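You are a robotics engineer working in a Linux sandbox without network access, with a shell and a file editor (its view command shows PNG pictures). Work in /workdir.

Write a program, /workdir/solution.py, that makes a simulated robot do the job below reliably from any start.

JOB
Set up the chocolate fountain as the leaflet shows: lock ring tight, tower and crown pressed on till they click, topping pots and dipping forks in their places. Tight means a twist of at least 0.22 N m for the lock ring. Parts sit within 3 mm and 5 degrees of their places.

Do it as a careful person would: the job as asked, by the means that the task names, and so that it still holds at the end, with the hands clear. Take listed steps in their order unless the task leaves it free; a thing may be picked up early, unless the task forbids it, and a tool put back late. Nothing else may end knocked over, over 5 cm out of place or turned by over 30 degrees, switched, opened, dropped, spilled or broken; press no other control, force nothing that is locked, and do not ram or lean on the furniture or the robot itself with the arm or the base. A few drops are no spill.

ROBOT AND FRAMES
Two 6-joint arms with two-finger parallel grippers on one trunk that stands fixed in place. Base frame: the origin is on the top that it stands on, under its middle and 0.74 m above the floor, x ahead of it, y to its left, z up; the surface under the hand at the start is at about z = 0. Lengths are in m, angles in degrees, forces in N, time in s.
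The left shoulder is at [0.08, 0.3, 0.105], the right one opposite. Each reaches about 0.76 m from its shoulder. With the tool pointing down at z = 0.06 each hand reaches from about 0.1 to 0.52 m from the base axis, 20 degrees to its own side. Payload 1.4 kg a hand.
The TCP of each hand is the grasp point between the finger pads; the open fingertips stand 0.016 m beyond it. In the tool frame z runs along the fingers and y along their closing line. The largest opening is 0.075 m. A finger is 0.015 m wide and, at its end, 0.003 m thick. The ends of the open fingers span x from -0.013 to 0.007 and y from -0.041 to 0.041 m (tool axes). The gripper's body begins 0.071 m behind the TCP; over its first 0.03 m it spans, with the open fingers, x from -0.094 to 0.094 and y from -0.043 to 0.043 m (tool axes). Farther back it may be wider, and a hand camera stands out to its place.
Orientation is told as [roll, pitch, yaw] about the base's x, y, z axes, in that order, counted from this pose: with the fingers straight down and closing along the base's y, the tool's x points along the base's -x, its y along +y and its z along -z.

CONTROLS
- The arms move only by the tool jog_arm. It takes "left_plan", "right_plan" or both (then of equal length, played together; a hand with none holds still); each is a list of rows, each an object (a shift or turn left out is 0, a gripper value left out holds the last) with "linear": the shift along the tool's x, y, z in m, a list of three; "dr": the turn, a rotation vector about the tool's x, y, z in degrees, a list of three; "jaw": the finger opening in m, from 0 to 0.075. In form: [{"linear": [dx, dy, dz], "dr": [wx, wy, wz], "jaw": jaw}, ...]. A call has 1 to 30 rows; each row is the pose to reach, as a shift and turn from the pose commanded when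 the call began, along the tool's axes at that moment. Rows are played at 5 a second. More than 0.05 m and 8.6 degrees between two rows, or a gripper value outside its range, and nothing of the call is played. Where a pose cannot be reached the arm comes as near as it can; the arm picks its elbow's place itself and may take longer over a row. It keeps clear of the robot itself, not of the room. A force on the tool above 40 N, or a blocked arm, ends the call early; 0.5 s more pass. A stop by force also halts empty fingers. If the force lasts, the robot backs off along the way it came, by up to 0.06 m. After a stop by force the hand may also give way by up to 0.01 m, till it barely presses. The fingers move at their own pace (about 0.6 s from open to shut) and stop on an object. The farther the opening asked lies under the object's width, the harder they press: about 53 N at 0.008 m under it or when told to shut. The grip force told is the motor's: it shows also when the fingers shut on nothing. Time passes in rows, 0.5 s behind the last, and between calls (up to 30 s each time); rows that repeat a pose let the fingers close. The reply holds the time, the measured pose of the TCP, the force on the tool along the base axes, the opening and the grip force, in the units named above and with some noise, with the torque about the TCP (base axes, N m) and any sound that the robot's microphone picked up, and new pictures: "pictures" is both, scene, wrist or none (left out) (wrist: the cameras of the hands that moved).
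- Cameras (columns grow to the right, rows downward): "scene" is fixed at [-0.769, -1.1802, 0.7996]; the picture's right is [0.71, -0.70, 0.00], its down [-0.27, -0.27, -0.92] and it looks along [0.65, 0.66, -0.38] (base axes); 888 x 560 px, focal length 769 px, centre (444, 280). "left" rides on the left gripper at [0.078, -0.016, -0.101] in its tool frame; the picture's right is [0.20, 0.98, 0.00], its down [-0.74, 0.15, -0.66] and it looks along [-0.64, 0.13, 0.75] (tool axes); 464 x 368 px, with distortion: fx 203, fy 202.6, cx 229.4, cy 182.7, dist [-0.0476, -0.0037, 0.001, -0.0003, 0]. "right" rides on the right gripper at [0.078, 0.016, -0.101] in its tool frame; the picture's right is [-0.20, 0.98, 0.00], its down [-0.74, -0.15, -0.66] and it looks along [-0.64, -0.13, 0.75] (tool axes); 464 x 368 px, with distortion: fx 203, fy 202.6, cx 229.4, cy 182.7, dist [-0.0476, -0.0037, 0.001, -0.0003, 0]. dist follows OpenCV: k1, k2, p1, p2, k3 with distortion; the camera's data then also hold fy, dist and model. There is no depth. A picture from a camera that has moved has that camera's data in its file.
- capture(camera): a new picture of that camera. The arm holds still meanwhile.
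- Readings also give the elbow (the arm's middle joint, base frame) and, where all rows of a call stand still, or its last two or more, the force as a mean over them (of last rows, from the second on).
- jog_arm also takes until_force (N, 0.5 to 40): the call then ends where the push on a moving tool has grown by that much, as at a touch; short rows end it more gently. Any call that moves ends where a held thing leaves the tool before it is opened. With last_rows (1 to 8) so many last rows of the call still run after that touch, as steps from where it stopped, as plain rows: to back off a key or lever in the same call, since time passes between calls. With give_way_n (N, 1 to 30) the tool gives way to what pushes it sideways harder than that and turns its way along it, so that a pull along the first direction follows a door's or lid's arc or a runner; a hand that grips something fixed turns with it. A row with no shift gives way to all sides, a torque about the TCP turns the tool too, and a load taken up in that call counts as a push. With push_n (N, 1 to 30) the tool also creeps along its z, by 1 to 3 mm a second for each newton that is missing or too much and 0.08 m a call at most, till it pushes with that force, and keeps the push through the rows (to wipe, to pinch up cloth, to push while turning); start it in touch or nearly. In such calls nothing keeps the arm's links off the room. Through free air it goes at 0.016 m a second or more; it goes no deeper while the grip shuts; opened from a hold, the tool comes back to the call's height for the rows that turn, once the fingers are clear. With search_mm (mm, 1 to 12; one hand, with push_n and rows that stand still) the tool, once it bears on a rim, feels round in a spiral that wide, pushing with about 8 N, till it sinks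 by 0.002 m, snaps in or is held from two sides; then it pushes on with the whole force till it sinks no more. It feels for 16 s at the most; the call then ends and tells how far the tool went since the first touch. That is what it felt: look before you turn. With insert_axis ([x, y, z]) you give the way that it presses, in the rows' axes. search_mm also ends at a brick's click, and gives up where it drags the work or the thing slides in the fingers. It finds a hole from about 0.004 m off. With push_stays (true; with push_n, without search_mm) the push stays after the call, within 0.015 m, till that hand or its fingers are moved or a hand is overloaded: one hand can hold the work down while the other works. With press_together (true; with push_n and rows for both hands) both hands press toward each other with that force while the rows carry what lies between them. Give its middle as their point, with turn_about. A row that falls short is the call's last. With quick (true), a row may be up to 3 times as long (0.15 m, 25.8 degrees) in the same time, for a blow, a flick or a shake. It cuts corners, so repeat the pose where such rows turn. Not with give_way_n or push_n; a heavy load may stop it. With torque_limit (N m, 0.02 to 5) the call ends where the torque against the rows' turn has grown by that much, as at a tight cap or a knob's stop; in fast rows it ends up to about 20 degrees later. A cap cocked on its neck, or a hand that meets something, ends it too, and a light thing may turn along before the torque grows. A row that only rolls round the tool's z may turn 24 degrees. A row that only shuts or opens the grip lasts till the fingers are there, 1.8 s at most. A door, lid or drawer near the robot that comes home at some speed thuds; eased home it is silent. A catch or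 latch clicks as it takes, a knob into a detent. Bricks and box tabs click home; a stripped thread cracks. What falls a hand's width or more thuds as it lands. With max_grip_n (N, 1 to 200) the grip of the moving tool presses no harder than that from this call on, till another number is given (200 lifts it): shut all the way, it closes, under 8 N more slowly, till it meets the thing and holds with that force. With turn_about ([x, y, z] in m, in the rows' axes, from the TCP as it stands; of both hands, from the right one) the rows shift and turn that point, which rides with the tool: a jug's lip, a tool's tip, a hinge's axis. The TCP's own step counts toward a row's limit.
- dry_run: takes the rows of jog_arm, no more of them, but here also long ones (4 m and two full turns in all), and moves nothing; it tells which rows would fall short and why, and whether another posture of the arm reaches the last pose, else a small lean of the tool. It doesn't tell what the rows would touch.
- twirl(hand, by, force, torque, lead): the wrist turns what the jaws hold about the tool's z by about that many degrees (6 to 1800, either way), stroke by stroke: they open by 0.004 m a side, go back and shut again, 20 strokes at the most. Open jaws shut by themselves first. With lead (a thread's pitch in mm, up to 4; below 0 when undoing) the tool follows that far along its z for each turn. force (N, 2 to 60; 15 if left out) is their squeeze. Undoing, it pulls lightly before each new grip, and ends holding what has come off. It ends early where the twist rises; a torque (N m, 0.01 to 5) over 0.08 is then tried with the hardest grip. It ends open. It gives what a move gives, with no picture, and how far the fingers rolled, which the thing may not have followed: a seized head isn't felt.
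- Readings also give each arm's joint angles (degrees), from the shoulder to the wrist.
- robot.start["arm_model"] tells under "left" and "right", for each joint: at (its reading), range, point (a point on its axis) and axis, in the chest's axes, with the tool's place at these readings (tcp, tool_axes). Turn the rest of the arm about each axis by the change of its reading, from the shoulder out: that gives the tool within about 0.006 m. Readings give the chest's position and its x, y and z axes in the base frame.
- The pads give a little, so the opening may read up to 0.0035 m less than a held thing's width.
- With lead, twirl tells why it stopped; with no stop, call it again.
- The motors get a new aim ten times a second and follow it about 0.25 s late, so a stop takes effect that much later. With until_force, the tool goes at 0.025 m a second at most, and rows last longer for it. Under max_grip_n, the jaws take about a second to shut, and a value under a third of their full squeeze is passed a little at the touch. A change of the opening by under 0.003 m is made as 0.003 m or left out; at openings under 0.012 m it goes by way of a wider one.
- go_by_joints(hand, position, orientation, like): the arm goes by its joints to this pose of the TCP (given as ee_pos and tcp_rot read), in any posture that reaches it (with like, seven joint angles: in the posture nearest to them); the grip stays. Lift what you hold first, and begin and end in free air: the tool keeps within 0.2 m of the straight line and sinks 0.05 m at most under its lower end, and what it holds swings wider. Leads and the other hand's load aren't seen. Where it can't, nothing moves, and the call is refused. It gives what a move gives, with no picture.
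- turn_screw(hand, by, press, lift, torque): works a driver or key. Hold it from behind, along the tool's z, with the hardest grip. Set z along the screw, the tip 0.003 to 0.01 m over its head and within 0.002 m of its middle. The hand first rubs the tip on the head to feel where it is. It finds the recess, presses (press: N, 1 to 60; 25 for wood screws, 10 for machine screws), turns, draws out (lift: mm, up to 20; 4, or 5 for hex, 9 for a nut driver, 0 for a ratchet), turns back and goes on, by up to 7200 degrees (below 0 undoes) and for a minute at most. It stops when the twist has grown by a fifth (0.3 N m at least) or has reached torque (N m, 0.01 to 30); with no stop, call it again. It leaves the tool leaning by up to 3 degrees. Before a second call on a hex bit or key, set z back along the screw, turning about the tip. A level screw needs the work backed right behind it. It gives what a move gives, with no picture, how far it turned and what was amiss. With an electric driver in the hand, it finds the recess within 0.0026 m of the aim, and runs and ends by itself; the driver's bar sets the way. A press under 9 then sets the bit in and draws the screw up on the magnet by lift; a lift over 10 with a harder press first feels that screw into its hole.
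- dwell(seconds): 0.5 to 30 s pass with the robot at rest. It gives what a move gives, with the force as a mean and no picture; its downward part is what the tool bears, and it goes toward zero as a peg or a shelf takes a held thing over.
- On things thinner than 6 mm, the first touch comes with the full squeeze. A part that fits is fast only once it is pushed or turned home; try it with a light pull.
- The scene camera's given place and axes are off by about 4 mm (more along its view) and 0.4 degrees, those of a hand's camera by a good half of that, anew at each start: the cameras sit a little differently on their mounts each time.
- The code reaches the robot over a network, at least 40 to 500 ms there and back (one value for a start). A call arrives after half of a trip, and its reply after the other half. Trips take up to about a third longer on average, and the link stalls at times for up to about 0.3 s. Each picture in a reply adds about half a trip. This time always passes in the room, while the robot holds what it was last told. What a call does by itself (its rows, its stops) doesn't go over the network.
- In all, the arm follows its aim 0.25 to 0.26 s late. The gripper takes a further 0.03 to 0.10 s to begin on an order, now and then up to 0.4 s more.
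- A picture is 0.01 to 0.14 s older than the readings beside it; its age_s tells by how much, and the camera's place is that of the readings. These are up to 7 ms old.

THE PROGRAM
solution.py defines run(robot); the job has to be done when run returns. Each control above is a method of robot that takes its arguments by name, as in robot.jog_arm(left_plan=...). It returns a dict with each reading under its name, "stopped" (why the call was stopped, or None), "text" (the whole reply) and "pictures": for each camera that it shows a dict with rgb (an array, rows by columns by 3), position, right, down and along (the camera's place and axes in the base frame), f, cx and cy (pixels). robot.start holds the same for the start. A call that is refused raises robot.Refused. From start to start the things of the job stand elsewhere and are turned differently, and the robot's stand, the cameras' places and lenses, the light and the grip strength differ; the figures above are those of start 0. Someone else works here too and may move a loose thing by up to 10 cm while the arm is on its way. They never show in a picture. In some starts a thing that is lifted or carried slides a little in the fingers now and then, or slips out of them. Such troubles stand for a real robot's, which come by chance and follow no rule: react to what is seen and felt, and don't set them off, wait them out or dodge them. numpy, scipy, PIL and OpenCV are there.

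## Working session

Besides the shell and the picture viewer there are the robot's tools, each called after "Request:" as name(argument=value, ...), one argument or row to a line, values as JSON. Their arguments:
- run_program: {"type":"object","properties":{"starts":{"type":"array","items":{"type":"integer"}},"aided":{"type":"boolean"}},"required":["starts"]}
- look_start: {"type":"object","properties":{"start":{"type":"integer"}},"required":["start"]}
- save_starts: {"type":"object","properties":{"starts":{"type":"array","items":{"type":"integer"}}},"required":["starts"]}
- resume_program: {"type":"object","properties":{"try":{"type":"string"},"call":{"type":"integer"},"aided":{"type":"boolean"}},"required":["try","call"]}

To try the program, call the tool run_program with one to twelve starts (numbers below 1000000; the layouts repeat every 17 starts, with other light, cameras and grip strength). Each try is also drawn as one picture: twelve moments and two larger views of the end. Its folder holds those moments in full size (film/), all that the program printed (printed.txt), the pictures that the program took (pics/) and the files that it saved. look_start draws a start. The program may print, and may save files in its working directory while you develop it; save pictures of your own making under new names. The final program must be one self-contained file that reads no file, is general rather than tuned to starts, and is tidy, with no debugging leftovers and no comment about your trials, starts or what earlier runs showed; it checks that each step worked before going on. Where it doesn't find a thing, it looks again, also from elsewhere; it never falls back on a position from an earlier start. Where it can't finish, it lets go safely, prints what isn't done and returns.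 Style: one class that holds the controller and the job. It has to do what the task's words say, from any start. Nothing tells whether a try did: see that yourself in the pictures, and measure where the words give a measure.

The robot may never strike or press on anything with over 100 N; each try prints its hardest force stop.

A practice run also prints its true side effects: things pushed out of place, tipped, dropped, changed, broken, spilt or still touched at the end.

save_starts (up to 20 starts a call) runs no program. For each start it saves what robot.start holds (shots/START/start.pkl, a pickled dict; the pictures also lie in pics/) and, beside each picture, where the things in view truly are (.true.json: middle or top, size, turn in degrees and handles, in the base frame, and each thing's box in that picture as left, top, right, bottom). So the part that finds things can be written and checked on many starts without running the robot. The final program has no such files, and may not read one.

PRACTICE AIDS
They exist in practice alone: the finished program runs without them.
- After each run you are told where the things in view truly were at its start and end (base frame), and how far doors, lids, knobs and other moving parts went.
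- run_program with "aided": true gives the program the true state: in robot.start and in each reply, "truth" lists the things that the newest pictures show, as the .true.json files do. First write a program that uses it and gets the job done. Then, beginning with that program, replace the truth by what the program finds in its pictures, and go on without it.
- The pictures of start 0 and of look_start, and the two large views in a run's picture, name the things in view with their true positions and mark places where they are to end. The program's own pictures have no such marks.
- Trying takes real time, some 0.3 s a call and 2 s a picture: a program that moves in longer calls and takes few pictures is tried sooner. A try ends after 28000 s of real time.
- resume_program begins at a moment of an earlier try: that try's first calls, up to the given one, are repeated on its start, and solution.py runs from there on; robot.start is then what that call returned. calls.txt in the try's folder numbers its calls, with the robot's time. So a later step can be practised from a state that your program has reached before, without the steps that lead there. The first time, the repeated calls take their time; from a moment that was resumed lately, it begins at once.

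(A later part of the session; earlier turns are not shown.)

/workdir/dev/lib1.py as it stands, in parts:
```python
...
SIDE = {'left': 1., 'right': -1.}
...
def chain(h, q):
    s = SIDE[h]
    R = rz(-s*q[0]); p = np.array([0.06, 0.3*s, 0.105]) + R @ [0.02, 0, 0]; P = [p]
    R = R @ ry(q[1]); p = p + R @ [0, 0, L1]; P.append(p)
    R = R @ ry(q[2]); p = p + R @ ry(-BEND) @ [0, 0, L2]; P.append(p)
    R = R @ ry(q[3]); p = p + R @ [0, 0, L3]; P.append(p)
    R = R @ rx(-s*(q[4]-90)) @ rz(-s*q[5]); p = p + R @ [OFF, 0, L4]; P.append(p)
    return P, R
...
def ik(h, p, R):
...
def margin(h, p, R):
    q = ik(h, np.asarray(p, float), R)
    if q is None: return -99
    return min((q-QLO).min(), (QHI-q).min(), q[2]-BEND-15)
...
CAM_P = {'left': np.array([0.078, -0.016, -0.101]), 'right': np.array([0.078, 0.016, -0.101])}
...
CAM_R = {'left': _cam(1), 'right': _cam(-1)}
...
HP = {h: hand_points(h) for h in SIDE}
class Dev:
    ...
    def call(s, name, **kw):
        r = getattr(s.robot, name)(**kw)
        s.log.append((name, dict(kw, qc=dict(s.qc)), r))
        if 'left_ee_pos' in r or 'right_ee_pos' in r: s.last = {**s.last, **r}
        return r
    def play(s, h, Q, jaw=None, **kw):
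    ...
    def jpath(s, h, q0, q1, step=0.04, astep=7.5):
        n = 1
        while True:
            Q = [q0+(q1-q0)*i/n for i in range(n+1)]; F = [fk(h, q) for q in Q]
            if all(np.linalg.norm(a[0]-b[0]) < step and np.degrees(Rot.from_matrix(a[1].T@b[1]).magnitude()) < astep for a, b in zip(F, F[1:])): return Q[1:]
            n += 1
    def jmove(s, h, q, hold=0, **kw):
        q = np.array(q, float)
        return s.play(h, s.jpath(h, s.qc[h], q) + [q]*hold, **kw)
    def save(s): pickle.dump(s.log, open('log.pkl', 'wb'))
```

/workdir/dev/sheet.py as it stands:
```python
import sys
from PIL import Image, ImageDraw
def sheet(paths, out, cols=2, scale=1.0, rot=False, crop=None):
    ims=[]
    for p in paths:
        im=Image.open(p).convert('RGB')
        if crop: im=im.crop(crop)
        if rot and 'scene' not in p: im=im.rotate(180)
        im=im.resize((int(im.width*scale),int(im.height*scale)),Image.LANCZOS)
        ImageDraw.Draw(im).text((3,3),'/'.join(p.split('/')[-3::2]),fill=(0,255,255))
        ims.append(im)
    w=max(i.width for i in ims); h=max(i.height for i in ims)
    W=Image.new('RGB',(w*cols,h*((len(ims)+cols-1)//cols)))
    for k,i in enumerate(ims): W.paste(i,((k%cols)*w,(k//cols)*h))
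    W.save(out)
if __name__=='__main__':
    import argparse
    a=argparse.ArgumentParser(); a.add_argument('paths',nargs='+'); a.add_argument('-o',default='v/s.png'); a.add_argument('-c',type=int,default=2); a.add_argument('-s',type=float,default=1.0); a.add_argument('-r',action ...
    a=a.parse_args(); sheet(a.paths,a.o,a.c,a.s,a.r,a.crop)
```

```bash
cd /workdir; cat $(ls -d runs/* | tail -1)/printed.txt
```

```text
left [ 0.05  0.65 -0.5   0.45 -0.18  0.05]
right [ 0.17  0.19  0.27  0.04  0.29 -0.03]
left [ 0.14  0.27 -0.16 -0.01 -0.01 -0.24]
left dwell [ 0.11  0.25 -0.07 -0.09  0.02 -0.17]
  0.3 [0.23 0.24 0.32 0.04 0.19 0.21] [-0.07 -0.06  0.02 -0.26 -0.11 -0.09] [0.2, -0.4, 1.1] 9.2
  0.6 [0.53 0.52 0.66 0.52 0.43 0.3 ] [-0.07 -0.08  0.06 -0.08 -0.17 -0.3 ] [-3.6, 3.3, -3.7] 10.4
  0.9 [0.71 0.93 0.65 0.93 0.75 0.84] [-0.19  0.03 -0.25  0.03 -0.15 -0.06] [1.5, -0.2, -0.2] 11.4
  1.2 [0.99 0.93 1.2  1.08 0.9  1.01] [-0.21 -0.27 -0.   -0.12 -0.3  -0.19] [0.9, -0.1, 1.4] 12.5
  1.5 [1.31 1.13 1.84 1.15 1.03 1.13] [-0.19 -0.37  0.34 -0.35 -0.47 -0.37] [0.4, -0.6, 0.9] 13.5
  2.0 [1.86 1.83 1.77 1.94 1.62 1.75] [-0.14 -0.17 -0.23 -0.06 -0.38 -0.25] [4.2, -1.5, 2.6] 14.6
  3.0 [2.9  2.81 2.97 2.63 2.8  2.68] [-0.1  -0.19 -0.03 -0.37 -0.2  -0.32] [0.5, 0.7, 0.9] 15.7
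  2.7 [2.8  2.69 2.83 2.6  2.74 2.77] [ 0.1  -0.01  0.13 -0.1   0.04  0.07] [2.5, -2.0, 1.2] 16.7
  2.4 [2.62 2.56 2.69 2.46 2.74 2.69] [0.22 0.16 0.29 0.06 0.34 0.29] [-0.5, -0.6, -0.6] 17.8
  2.1 [2.39 2.18 2.54 1.97 2.55 2.56] [ 0.29  0.08  0.44 -0.13  0.45  0.46] [-0.1, 0.2, -0.8] 18.9
  1.8 [2.01 1.73 2.04 1.68 2.07 1.89] [ 0.21 -0.07  0.24 -0.12  0.27  0.09] [1.2, -1.2, 0.7] 19.9
  1.5 [1.7  1.51 1.78 1.46 1.96 1.79] [ 0.2   0.01  0.28 -0.04  0.46  0.29] [-1.1, 1.0, -0.4] 21.0
  1.2 [1.53 1.34 1.35 1.25 1.71 1.34] [0.33 0.14 0.15 0.05 0.51 0.14] [1.6, -1.4, 1.3] 22.0
  0.9 [1.09 1.   1.01 0.9  1.05 1.1 ] [0.19 0.1  0.11 0.   0.15 0.2 ] [3.4, -1.7, 2.1] 23.1
  0.6 [0.73 0.89 0.61 0.92 0.79 0.95] [0.13 0.29 0.01 0.32 0.19 0.35] [0.6, -0.4, -0.1] 24.2
  0.0 [0.02 0.33 0.02 0.25 0.09 0.2 ] [0.02 0.33 0.02 0.25 0.09 0.2 ] [-1.7, 0.3, -2.8] 25.3
 -1.0 [-0.85 -0.77 -0.95 -0.86 -0.94 -0.85] [0.15 0.23 0.05 0.14 0.06 0.15] [2.0, -1.2, 1.1] 26.3
 -2.0 [-2.   -1.81 -2.21 -1.73 -1.98 -1.98] [ 0.    0.19 -0.21  0.27  0.02  0.02] [2.2, -3.1, 2.0] 27.5
 -3.0 [-2.91 -2.72 -2.85 -2.73 -2.88 -3.02] [ 0.09  0.28  0.15  0.27  0.12 -0.02] [-0.3, 0.2, -1.4] 28.6
 -2.5 [-2.67 -2.74 -2.15 -2.74 -2.52 -2.84] [-0.17 -0.24  0.35 -0.24 -0.02 -0.34] [-1.9, 1.8, -2.6] 29.6
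 -2.0 [-2.11 -2.2  -1.82 -2.22 -2.15 -2.06] [-0.11 -0.2   0.18 -0.22 -0.15 -0.06] [1.6, -1.4, 2.1] 30.7
 -1.5 [-1.52 -1.96 -1.34 -1.86 -1.62 -1.92] [-0.02 -0.46  0.16 -0.36 -0.12 -0.42] [2.1, -1.0, 1.1] 31.7
 -1.0 [-0.89 -1.1  -1.02 -1.07 -0.71 -0.96] [ 0.11 -0.1  -0.02 -0.07  0.29  0.04] [-1.9, 0.7, -0.6] 32.8
 -0.5 [-0.69 -0.76 -0.46 -0.77 -0.76 -0.7 ] [-0.19 -0.26  0.04 -0.27 -0.26 -0.2 ] [2.8, -1.3, 2.6] 33.9
  0.0 [-0.01 -0.31  0.26 -0.35 -0.09 -0.19] [-0.01 -0.31  0.26 -0.35 -0.09 -0.19] [-3.2, 2.5, -2.0] 35.0
left dwell [-0.01 -0.24  0.25 -0.31 -0.   -0.01]
dither [ 0.07 -0.04  0.33 -0.29  0.14 -0.12]
right [ 0.03 -0.35  0.46  0.    0.13 -0.13]
right dwell [ 0.03 -0.37  0.48  0.01  0.13 -0.13]
  0.3 [0.28 0.18 0.06 0.17 0.24 0.04] [-0.02 -0.12 -0.24 -0.13 -0.06 -0.26] [1.3, 0.5, 1.1] 47.7
  0.6 [0.52 0.41 0.57 0.68 0.49 0.71] [-0.08 -0.19 -0.03  0.08 -0.11  0.11] [-2.4, 0.5, -1.3] 48.8
  0.9 [0.7  0.65 1.01 0.78 0.76 0.8 ] [-0.2  -0.25  0.11 -0.12 -0.14 -0.1 ] [-4.7, 0.9, -2.7] 49.8
  1.2 [1.18 0.77 1.54 0.81 1.12 0.96] [-0.02 -0.43  0.34 -0.39 -0.08 -0.24] [-0.2, -0.8, 1.3] 50.9
  1.5 [1.38 1.09 1.71 1.3  1.44 1.41] [-0.12 -0.41  0.21 -0.2  -0.06 -0.09] [2.5, -1.2, 0.6] 52.0
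  2.0 [1.91 1.63 2.3  1.77 1.87 1.9 ] [-0.09 -0.37  0.3  -0.23 -0.13 -0.1 ] [-2.3, -0.3, -0.9] 53.0
  3.0 [2.93 2.6  3.24 2.7  2.89 3.04] [-0.07 -0.4   0.24 -0.3  -0.11  0.04] [0.1, -0.2, 0.3] 54.1
  2.7 [2.7  2.64 2.91 2.74 2.88 2.56] [-0.   -0.06  0.21  0.04  0.18 -0.14] [-6.9, 0.9, -3.2] 55.2
  2.4 [2.53 2.57 2.73 2.38 2.77 2.48] [ 0.13  0.17  0.33 -0.02  0.37  0.08] [-0.5, 0.5, -0.3] 56.3
  2.1 [2.1  2.37 2.57 1.98 2.14 2.33] [-0.    0.27  0.47 -0.12  0.04  0.23] [-0.6, 0.1, -1.2] 57.4
  1.8 [1.8  2.13 1.83 1.94 1.84 1.69] [ 0.    0.33  0.03  0.14  0.04 -0.11] [3.3, 0.9, 0.2] 58.4
  1.5 [1.65 1.89 1.58 1.61 1.73 1.61] [0.15 0.39 0.08 0.11 0.23 0.11] [0.3, 0.8, 0.0] 59.5
  1.2 [1.4  1.26 1.27 1.14 1.49 1.6 ] [ 0.2   0.06  0.07 -0.06  0.29  0.4 ] [2.2, -0.1, 0.8] 60.5
  0.9 [1.09 1.05 1.21 0.67 1.   1.  ] [ 0.19  0.15  0.31 -0.23  0.1   0.1 ] [7.6, 0.0, 2.4] 61.7
  0.6 [0.8  0.88 0.62 0.68 0.68 0.79] [0.2  0.28 0.02 0.08 0.08 0.19] [6.0, 0.5, 3.5] 62.7
  0.0 [ 0.08  0.28  0.01  0.14  0.33 -0.1 ] [ 0.08  0.28  0.01  0.14  0.33 -0.1 ] [-4.6, 1.5, -3.5] 63.8
 -1.0 [-0.89 -0.84 -0.5  -1.04 -0.8  -0.54] [ 0.11  0.16  0.5  -0.04  0.2   0.46] [0.3, 0.8, -0.9] 64.9
 -2.0 [-1.97 -1.47 -2.24 -1.54 -1.64 -2.05] [ 0.03  0.53 -0.24  0.46  0.36 -0.05] [-3.8, 0.2, -3.1] 65.9
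 -3.0 [-2.92 -2.81 -2.85 -2.96 -2.62 -3.08] [ 0.08  0.19  0.15  0.04  0.38 -0.08] [-0.5, 1.0, -0.3] 67.0
 -2.5 [-2.7  -3.01 -1.56 -3.3  -2.59 -2.81] [-0.2  -0.51  0.94 -0.8  -0.09 -0.31] [6.3, -1.0, 3.4] 68.0
 -2.0 [-2.05 -2.29 -1.71 -2.13 -2.02 -2.17] [-0.05 -0.29  0.29 -0.13 -0.02 -0.17] [2.9, -1.5, 0.6] 69.1
 -1.5 [-1.46 -1.93 -1.1  -1.82 -1.18 -1.44] [ 0.04 -0.43  0.4  -0.32  0.32  0.06] [-3.9, -0.3, -2.9] 70.2
 -1.0 [-1.09 -1.14 -1.08 -0.84 -1.05 -1.13] [-0.09 -0.14 -0.08  0.16 -0.05 -0.13] [-7.1, 0.2, -4.6] 71.2
 -0.5 [-0.62 -0.78 -0.36 -0.68 -0.5  -0.47] [-0.12 -0.28  0.14 -0.18 -0.    0.03] [3.8, 0.0, 2.3] 72.4
  0.0 [-0.04 -0.19  0.15 -0.22 -0.03 -0.21] [-0.04 -0.19  0.15 -0.22 -0.03 -0.21] [4.7, -0.1, 1.9] 73.4
right dwell [-0.07 -0.14  0.12 -0.19 -0.08 -0.34]
Traceback (most recent call last):
  File "solution.py", line 110, in run
    d.play(h, [q0+a for a in (1.5,1.5,-1.2,-1.2,.9,.9,-.6,-.6,.3,.3,0)]); print('dither', d.qm(h)-d.qc[h])
    ~~~~~~^^^^^^^^^^^^^^^^^^^^^^^^^^^^^^^^^^^^^^^^^^^^^^^^^^^^^^^^^^^^^^
  File "solution.py", line 84, in play
    r = s.call('jog_arm', **{h+'_plan': rows}, **k)
  File "solution.py", line 68, in call
    r = getattr(s.robot, name)(**kw)
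Refused: row 3 steps farther than a row can; nothing moved
```

```bash
cd /workdir; cat >> dev/lib1.py <<'EOF'
def truth(robot):
    return {t['name']: t for t in robot.start['truth']}
def clear(h, q, obst):
    P, R = chain(h, q); X = P[-1] + HP[h] @ R.T
    X = np.vstack([X, P[2]-[0,0,.04], P[3]-[0,0,.04]])
    c = X[:, 2].min() - 0.01
    for (x, y, r, top) in obst:
        c = min(c, np.maximum(np.hypot(X[:, 0]-x, X[:, 1]-y)-r, X[:, 2]-top).min())
    c = min(c, ((0.52-X[:, 0])*0.9+X[:, 2]*0.42).min(), (X[:,0]-0.08+np.maximum(abs(X[:,1])-0.1,0)).min())
    return c
def plan_look(h, T, az, el, dist, obst, qref, pix=((0, -0.40), (0,-0.25), (.3,-.35),(-.3,-.35))):
    d = -np.array([np.cos(np.radians(el))*np.cos(np.radians(az)), np.cos(np.radians(el))*np.sin(np.radians(az)), np.sin(np.radians(el))])
    C = np.array(T) - d*dist; best = None
    for k,(u, v) in enumerate(pix):
        ray = CAM_R[h] @ [u, v, 1]; ray /= np.linalg.norm(ray)
        A = Rot.align_vectors([d], [ray])[0]
        for roll in range(0, 360, 10):
            R = (Rot.from_rotvec(d*np.radians(roll))*A).as_matrix(); p = C - R @ CAM_P[h]
            if margin(h, p, R) < 4: continue
            q = ik(h, p, R)
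            if clear(h, q, obst) < 0.02: continue
            c = np.abs(q-qref).sum() + 30*k
            if best is None or c < best[0]: best = c, q
    return None if best is None else best[1]
HOME = np.array([0, 0, 70, 70, 90, 0.])
def safe_move(d, h, q, obst, **kw):
    ok = lambda a, b: min(clear(h, a+(b-a)*t, obst) for t in np.linspace(0, 1, 20)[1:]) > 0.012
    a = d.qc[h]
    if ok(a, q): return d.jmove(h, q, **kw)
    for up in (10, 20, 30):
        u = np.array([0, -up, 0, 0, 0, 0.])
        if ok(a, a+u) and ok(a+u, q+u) and ok(q+u, q):
            return d.play(h, d.jpath(h, a, a+u)+d.jpath(h, a+u, q+u)+d.jpath(h, q+u, q), **kw)
    print('no path')
EOF
cat dev/lib1.py > solution.py; cat >> solution.py <<'EOF'
def run(robot):
    d = Dev(robot); T = truth(robot)
    obst = [(t['centre'][0], t['centre'][1], max(t['size'][:2])/2 if 'base' not in n else 0.07, t['foot_top_z'][1]) for n, t in T.items() if 'size' in t and 'board' not in n]
    obst += [(.316,-.529,.12,.11), (.458,-.152,.07,.06), (.19,-.11,.07,.06), (.26,.14,.07,.03)]
    for h in SIDE: d.jmove(h, HOME)
    def look(h, tag, P, az, el, dist):
        for daz, de, dd in [(0,0,0),(0,0,.02),(0,8,0),(0,-8,0),(20,0,0),(-20,0,0),(0,8,.03),(40,0,0),(-40,0,0),(0,15,.05)]:
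            q = plan_look(h, P, az+daz, min(el+de,89), dist+dd, obst, d.qc[h])
            if q is not None: break
        else: return print('no look', tag, az, el, dist)
        if safe_move(d, h, q, obst) is None: return
        d.call('capture', camera=h); print(len(d.log)-1, h, tag, az+daz, el+de, dist+dd, q)
    c = lambda n: np.array(T[n]['centre'])
    B = c('fountain base')
    for az, el, dist in [(120, 85, .2), (120, 50, .17), (100, 20, .15), (150, 15, .12), (60,35,.12), (120,70,.08)]:
        look('left', 'stud', [B[0], B[1], .1], az, el, dist)
    for el, dist in [(85,.12),(45,.12)]: look('left', 'seats', [.255,.14,.02], 100, el, dist)
    for el, dist in [(85,.2),(45,.2),(25,.2)]: look('left', 'basin', c('fountain basin'), 200, el, dist)
    for n in ['lock ring', 'fountain crown', 'pink topping pot', 'white topping pot']:
        for el, dist in [(80,.1),(45,.1),(20,.11)]: look('left', n, c(n), 170, el, dist)
    safe_move(d, 'left', HOME, obst)
    for el, dist in [(85,.12),(45,.12),(25,.15)]: look('right', 'block', [.195,-.10,.04], -100, el, dist)
    for n in ['large tier', 'medium tier', 'small tier']:
        for el, dist in [(80,.13),(45,.13),(22,.14)]: look('right', n, c(n), 190, el, dist)
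    for az, el, dist in [(200,80,.16),(200,40,.16),(200,15,.16)]: look('right', 'auger', c('auger'), az, el, dist)
    look('right', 'augertop', c('auger')+[0,0,.06], 200, 70, .08)
    for az, el, dist in [(200,80,.14),(210,40,.14),(260,30,.14)]: look('right', 'tower', c('fountain tower'), az, el, dist)
    for az, el, dist in [(180,70,.14),(180,20,.15)]: look('right', 'fork', c('yellow dipping fork'), az, el, dist)
    d.save()
EOF
```

```text
(no output)
```

Request:
run_program(
  starts=[0],
  aided=true,
)

```text
start 0: the program ran to its end; ended at 99 s after 64 calls; force stops 1, the hardest at 40 N; side effects: none; picture: runs/004_start0/film.png
truly, at the start (base frame, m): fountain base middle [0.227, 0.022, 0.06], turned -105.0 degrees; fountain basin middle [0.277, 0.324, 0.023], turned 47.0 degrees; auger middle [0.41, -0.105, 0.07], turned -90.0 degrees; large tier middle [0.295, -0.225, 0.023], turned -90.0 degrees; medium tier middle [0.34, -0.346, 0.022], turned -90.0 degrees; small tier middle [0.405, -0.267, 0.021], turned -90.0 degrees; pink topping pot middle [0.483, 0.308, 0.024], turned -54.0 degrees; white topping pot middle [0.523, 0.441, 0.022], turned 40.0 degrees; red dipping fork middle [0.482, -0.372, 0.066], turned -90.0 degrees; teal dipping fork middle [0.482, -0.288, 0.066], turned -90.0 degrees; yellow dipping fork middle [0.482, -0.33, 0.066], turned -90.0 degrees; lock ring middle [0.47, 0.173, 0.019], turned -101.0 degrees; fountain tower middle [0.458, -0.152, 0.029], turned 97.0 degrees; fountain crown middle [0.438, 0.049, 0.019], turned 37.0 degrees; fork holder middle [0.482, -0.33, 0.023], turned 0.0 degrees; pink t-shirt middle [0.316, -0.529, 0.032], its own corners (two of the hem, then the upper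 outer ends) [[0.32, -0.608, 0.001], [0.312, -0.536, 0.001], [0.414, -0.48, 0.001], [0.239, -0.584, 0.001]], the middle of its top edge [0.338, -0.445, 0.005], 20% lying open
truly, at the end (base frame, m): fountain base middle [0.227, 0.022, 0.06], turned -105.0 degrees; fountain basin middle [0.277, 0.324, 0.023], turned 47.0 degrees; auger middle [0.41, -0.105, 0.07], turned -90.0 degrees; large tier middle [0.295, -0.225, 0.023], turned -90.0 degrees; medium tier middle [0.34, -0.346, 0.022], turned -90.0 degrees; small tier middle [0.405, -0.267, 0.021], turned -90.0 degrees; pink topping pot middle [0.483, 0.308, 0.024], turned -54.0 degrees; white topping pot middle [0.523, 0.441, 0.022], turned 40.0 degrees; red dipping fork middle [0.482, -0.372, 0.066], turned -90.0 degrees; teal dipping fork middle [0.482, -0.288, 0.066], turned -90.0 degrees; yellow dipping fork middle [0.482, -0.33, 0.066], turned -90.0 degrees; lock ring middle [0.47, 0.173, 0.019], turned -101.0 degrees; fountain tower middle [0.469, -0.151, 0.029], turned 17.0 degrees; fountain crown middle [0.438, 0.049, 0.019], turned 37.0 degrees; fountain board middle [0.345, 0.03, 0.012], turned -90.0 degrees; leaflet middle [0.627, 0.03, 0.133], turned -90.0 degrees
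!! None [('right hand out of reach, approached as far as the arm can', 'row 4 (row 4: joint 3 at its end (1 is at the shoulder); short by 0.01 m and 8.0 degrees)')]
44 right medium tier 190 30 0.17 [-11.66 -30.39 143.52  27.25  78.46 -35.1 ]
no look small tier 190 80 0.13
46 right small tier 190 60 0.18 [ 16.06  14.72  96.25  57.51  99.15 -28.62]
!! None [('right hand out of reach, approached as far as the arm can', 'row 7 (row 7: joint 3 at its end (1 is at the shoulder); short by 0.004 m and 3.0 degrees)')]
48 right small tier 190 22 0.16 [  3.96 -17.77 142.65   6.54  84.79 -13.3 ]
!! None [('right hand out of reach, approached as far as the arm can', 'row 1 (row 1: joint 3 at its end (1 is at the shoulder); short by 0.017 m and 4.0 degrees)')]
50 right auger 200 80 0.16 [  9.99   1.09 117.3   42.6   71.27 107.69]
!! None [('right hand out of reach, approached as far as the arm can', 'row 1 (row 1: joint 3 at its end (1 is at the shoulder); short by 0.025 m and 4.0 degrees)')]
52 right auger 200 40 0.16 [27.35  8.01 98.52 42.15 90.11  5.78]
!! None [('right hand out of reach, approached as far as the arm can', 'row 1 (row 1: joint 3 at its end (1 is at the shoulder); short by 0.01 m and 6.0 degrees)')]
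54 right auger 200 15 0.16 [ 28.12  -8.82 129.34  10.55  90.03   6.11]
!! None [('right hand out of reach, approached as far as the arm can', 'row 1 (row 1: joint 3 at its end (1 is at the shoulder); short by 0.02 m and 4.0 degrees)')]
56 right augertop 200 70 0.08 [ 48.16  33.67  74.84  66.   114.52 -61.51]
no look tower 200 80 0.14
!! None [('right hand out of reach, approached as far as the arm can', 'row 1 (row 1: joint 3 at its end (1 is at the shoulder); short by 0.032 m and 5.0 degrees)')]
58 right tower 210 55 0.19 [14.   29.47 71.22 64.75 78.39 -5.52]
!! None [('right hand out of reach, approached as far as the arm can', 'row 2 (row 2: joint 3 at its end (1 is at the shoulder); short by 0.003 m and 4.0 degrees)')]
60 right tower 260 45 0.19 [ 14.01  25.79  76.62  67.43  66.14 -72.43]
!! None [('right hand out of reach, approached as far as the arm can', 'row 1 (row 1: joint 3 at its end (1 is at the shoulder); short by 0.023 m and 3.0 degrees)')]
62 right fork 180 70 0.16 [ 14.92  27.22  80.94  62.92 111.39 -67.93]
!! None [('right hand out of reach, approached as far as the arm can', 'row 1 (row 1: joint 3 at its end (1 is at the shoulder); short by 0.032 m and 5.0 degrees)')]
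64 right fork 180 28 0.18 [-20.71   0.29 116.19  21.8   63.24  11.39]
```

```bash
cd /workdir; R=$(ls -d runs/* | tail -1); cat $R/printed.txt; ls $R/pics/*.png | xargs -n1 basename | tr '\n' ' '
```

```text
4 left stud 120 85 0.2 [33.12  8.55 89.3  81.79 68.94 66.24]
6 left stud 120 50 0.17 [48.17  1.52 95.97 61.82 76.81  3.91]
8 left stud 100 20 0.15 [ 46.28 -18.31 124.03  39.04  49.65 -39.08]
no look stud 150 15 0.12
10 left stud 60 43 0.15 [ 53.64   6.37  92.17  71.12  63.96 -70.92]
no look stud 120 70 0.08
no look seats 100 85 0.12
12 left seats 100 60 0.16999999999999998 [ 33.4    7.27 108.4   60.46  89.05 -24.78]
14 left basin 200 85 0.2 [ 22.32   6.11 109.15  76.52 105.06 -47.16]
16 left basin 200 45 0.2 [ 24.64 -22.31 130.42  58.19 117.26   1.49]
!! None [('left hand out of reach, approached as far as the arm can', "row 2 (row 2: the arm would meet the robot's body; short by 0.004 m and 4.0 degrees)")]
18 left basin 200 25 0.2 [ 29.47 -50.64 147.76  51.13 125.29  21.02]
no look lock ring 170 80 0.1
no look lock ring 170 45 0.1
!! stopped in row 8 (left hand): the force on the tool passed its limit at 40 N (the readings are from after the stop); the commanded pose is now the measured one []
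20 left lock ring 170 20 0.13 [ 23.8    9.03 123.21  -1.95 103.27  -9.9 ]
no look fountain crown 170 80 0.1
22 left fountain crown 170 60 0.15000000000000002 [24.12 35.36 73.75 54.56 82.74 36.42]
24 left fountain crown 170 28 0.11 [ 33.8   21.03 104.99  12.09 102.24  17.82]
26 left pink topping pot 170 95 0.15000000000000002 [  17.83   26.21   94.42   57.15  109.32 -104.94]
no look pink topping pot 170 45 0.1
28 left pink topping pot 170 28 0.14 [  4.58   6.94 120.33   8.82  92.04 -32.03]
no look white topping pot 170 80 0.1
no look white topping pot 170 45 0.1
no look white topping pot 170 20 0.11
!! None [('left hand out of reach, approached as far as the arm can', 'row 6 (row 6: joint 4 at its end (1 is at the shoulder); short by 0.017 m and 2.0 degrees)')]
no look block -100 85 0.12
no look block -100 45 0.12
31 right block -100 25 0.16999999999999998 [ 32.21 -36.13 142.4   41.4   55.04 -40.07]
!! None [('right hand out of reach, approached as far as the arm can', "row 6 (row 6: the arm would meet the robot's body; short by 0.006 m and 8.0 degrees)")]
34 right large tier 190 95 0.18 [-14.03 -27.98 141.44  57.33  72.18 104.75]
!! None [('right hand out of reach, approached as far as the arm can', "row 16 (row 16: the arm would meet the robot's body; short by 0.002 m and 4.0 degrees)")]
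36 right large tier 190 53 0.16 [ 11.95 -10.45 124.51  47.53  86.14   3.6 ]
!! None [('right hand out of reach, approached as far as the arm can', 'row 1 (row 1: joint 6 at its end (1 is at the shoulder); short by 0.009 m and 6.0 degrees)')]
38 right large tier 190 22 0.16 [ 15.5  -49.3  155.73  24.29  90.24   3.75]
!! None [('right hand out of reach, approached as far as the arm can', 'row 1 (row 1: joint 6 at its end (1 is at the shoulder); short by 0.008 m and 3.0 degrees)')]
40 right medium tier 190 95 0.18 [  19.72   -6.86  126.84   58.47  109.39 -102.93]
42 right medium tier 190 53 0.16 [ -4.86  -2.97 118.09  47.05  87.49 -31.31]
!! None [('right hand out of reach, approached as far as the arm can', 'row 4 (row 4: joint 3 at its end (1 is at the shoulder); short by 0.01 m and 8.0 degrees)')]
44 right medium tier 190 30 0.17 [-11.66 -30.39 143.52  27.25  78.46 -35.1 ]
no look small tier 190 80 0.13
46 right small tier 190 60 0.18 [ 16.06  14.72  96.25  57.51  99.15 -28.62]
!! None [('right hand out of reach, approached as far as the arm can', 'row 7 (row 7: joint 3 at its end (1 is at the shoulder); short by 0.004 m and 3.0 degrees)')]
48 right small tier 190 22 0.16 [  3.96 -17.77 142.65   6.54  84.79 -13.3 ]
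!! None [('right hand out of reach, approached as far as the arm can', 'row 1 (row 1: joint 3 at its end (1 is at the shoulder); short by 0.017 m and 4.0 degrees)')]
50 right auger 200 80 0.16 [  9.99   1.09 117.3   42.6   71.27 107.69]
!! None [('right hand out of reach, approached as far as the arm can', 'row 1 (row 1: joint 3 at its end (1 is at the shoulder); short by 0.025 m and 4.0 degrees)')]
52 right auger 200 40 0.16 [27.35  8.01 98.52 42.15 90.11  5.78]
!! None [('right hand out of reach, approached as far as the arm can', 'row 1 (row 1: joint 3 at its end (1 is at the shoulder); short by 0.01 m and 6.0 degrees)')]
54 right auger 200 15 0.16 [ 28.12  -8.82 129.34  10.55  90.03   6.11]
!! None [('right hand out of reach, approached as far as the arm can', 'row 1 (row 1: joint 3 at its end (1 is at the shoulder); short by 0.02 m and 4.0 degrees)')]
56 right augertop 200 70 0.08 [ 48.16  33.67  74.84  66.   114.52 -61.51]
no look tower 200 80 0.14
!! None [('right hand out of reach, approached as far as the arm can', 'row 1 (row 1: joint 3 at its end (1 is at the shoulder); short by 0.032 m and 5.0 degrees)')]
58 right tower 210 55 0.19 [14.   29.47 71.22 64.75 78.39 -5.52]
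!! None [('right hand out of reach, approached as far as the arm can', 'row 2 (row 2: joint 3 at its end (1 is at the shoulder); short by 0.003 m and 4.0 degrees)')]
60 right tower 260 45 0.19 [ 14.01  25.79  76.62  67.43  66.14 -72.43]
!! None [('right hand out of reach, approached as far as the arm can', 'row 1 (row 1: joint 3 at its end (1 is at the shoulder); short by 0.023 m and 3.0 degrees)')]
62 right fork 180 70 0.16 [ 14.92  27.22  80.94  62.92 111.39 -67.93]
!! None [('right hand out of reach, approached as far as the arm can', 'row 1 (row 1: joint 3 at its end (1 is at the shoulder); short by 0.032 m and 5.0 degrees)')]
64 right fork 180 28 0.18 [-20.71   0.29 116.19  21.8   63.24  11.39]
000_left.png 000_right.png 000_scene.png 005_left.png 007_left.png 010_left.png 012_left.png 015_left.png 017_left.png 020_left.png 022_left.png 025_left.png 027_left.png 030_left.png 033_left.png 036_left.png 040_right.png 043_right.png 046_right.png 048_right.png 050_right.png 053_right.png 055_right.png 058_right.png 060_right.png 062_right.png 065_right.png 067_right.png 069_right.png 072_right.png 074_right.png 076_right.png 079_right.png 
```

```bash
cd /workdir; R=runs/004_start0/pics; python3 dev/sheet.py $R/0{05,07,10,12,15,17}_left.png -s 1.5 -r -o v/a.png;  python3 dev/sheet.py $R/0{20,22,25,27,30,33,36}_left.png $R/040_right.png -s 1.3 -r -o v/b.png -c 3
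```

```text
(no output)
```

View /workdir/v/a.png

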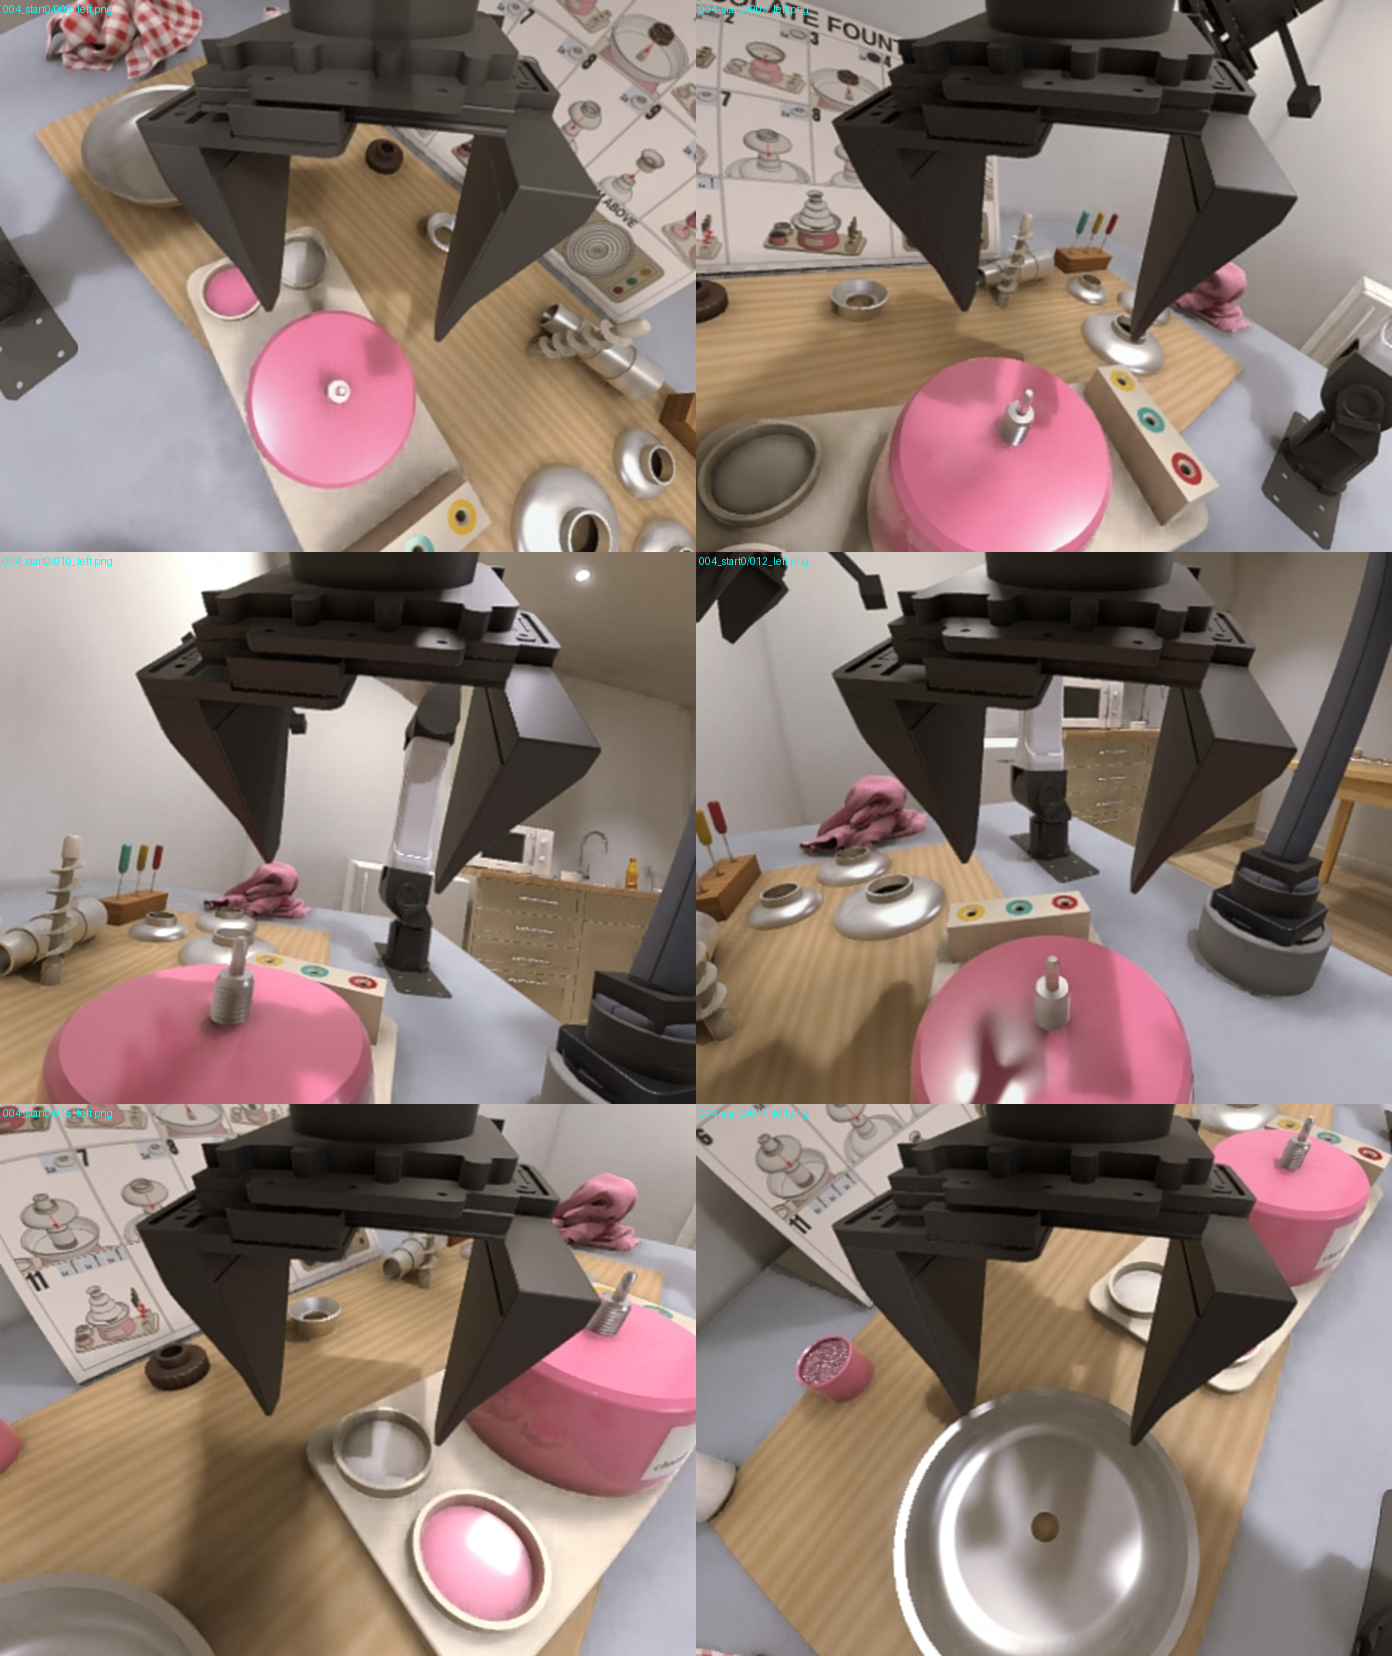

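View /workdir/v/b.png

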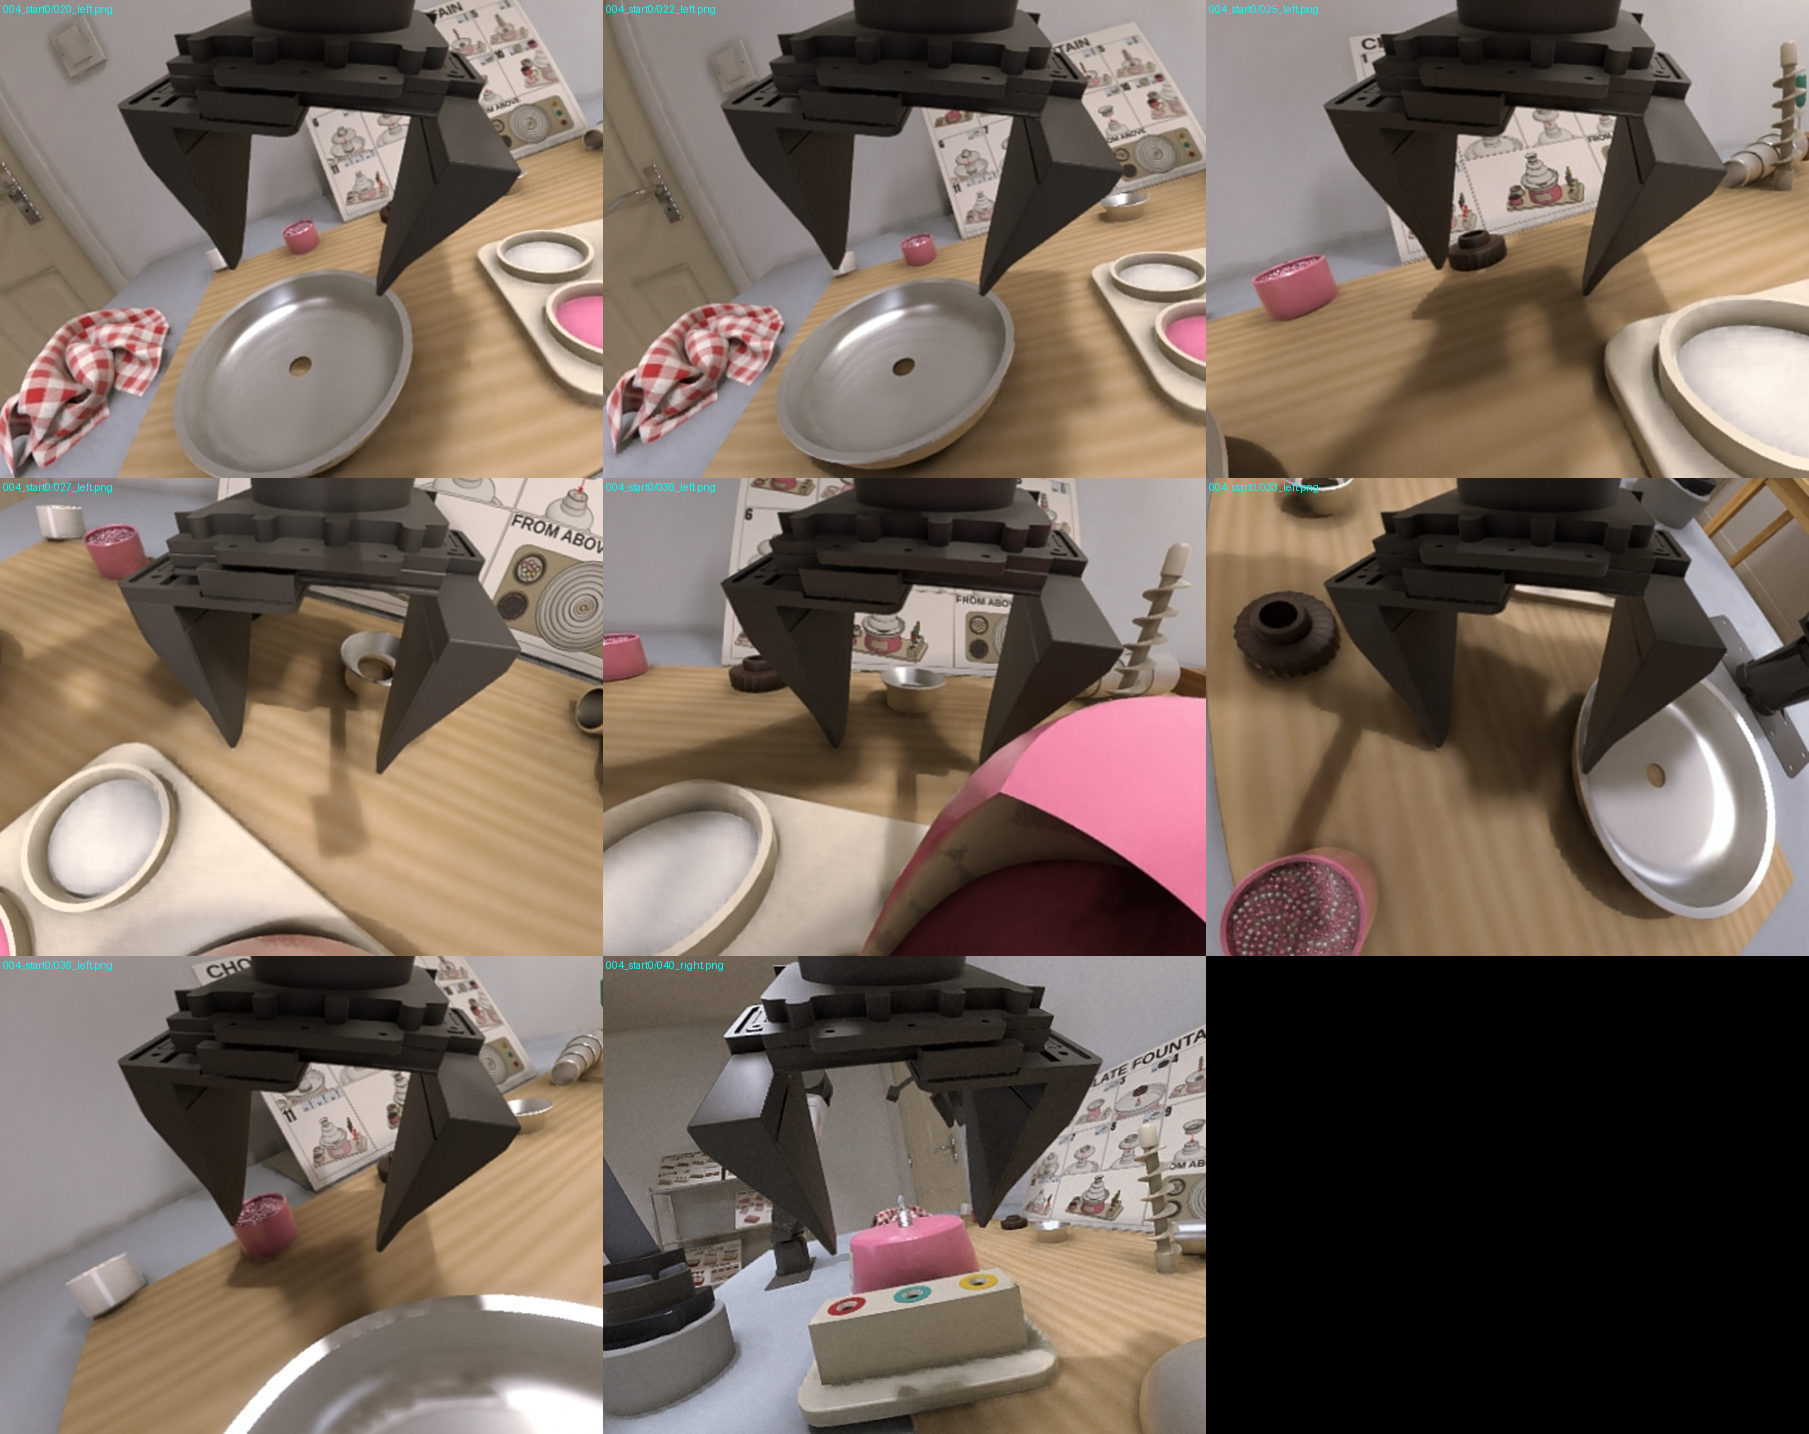

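```bash
cd /workdir; R=runs/004_start0/pics; python3 dev/sheet.py $R/0{46,48,55,58,62,65,67,72,74}_right.png -s 1.3 -r -o v/a.png -c 3
```

```text
(no output)
```

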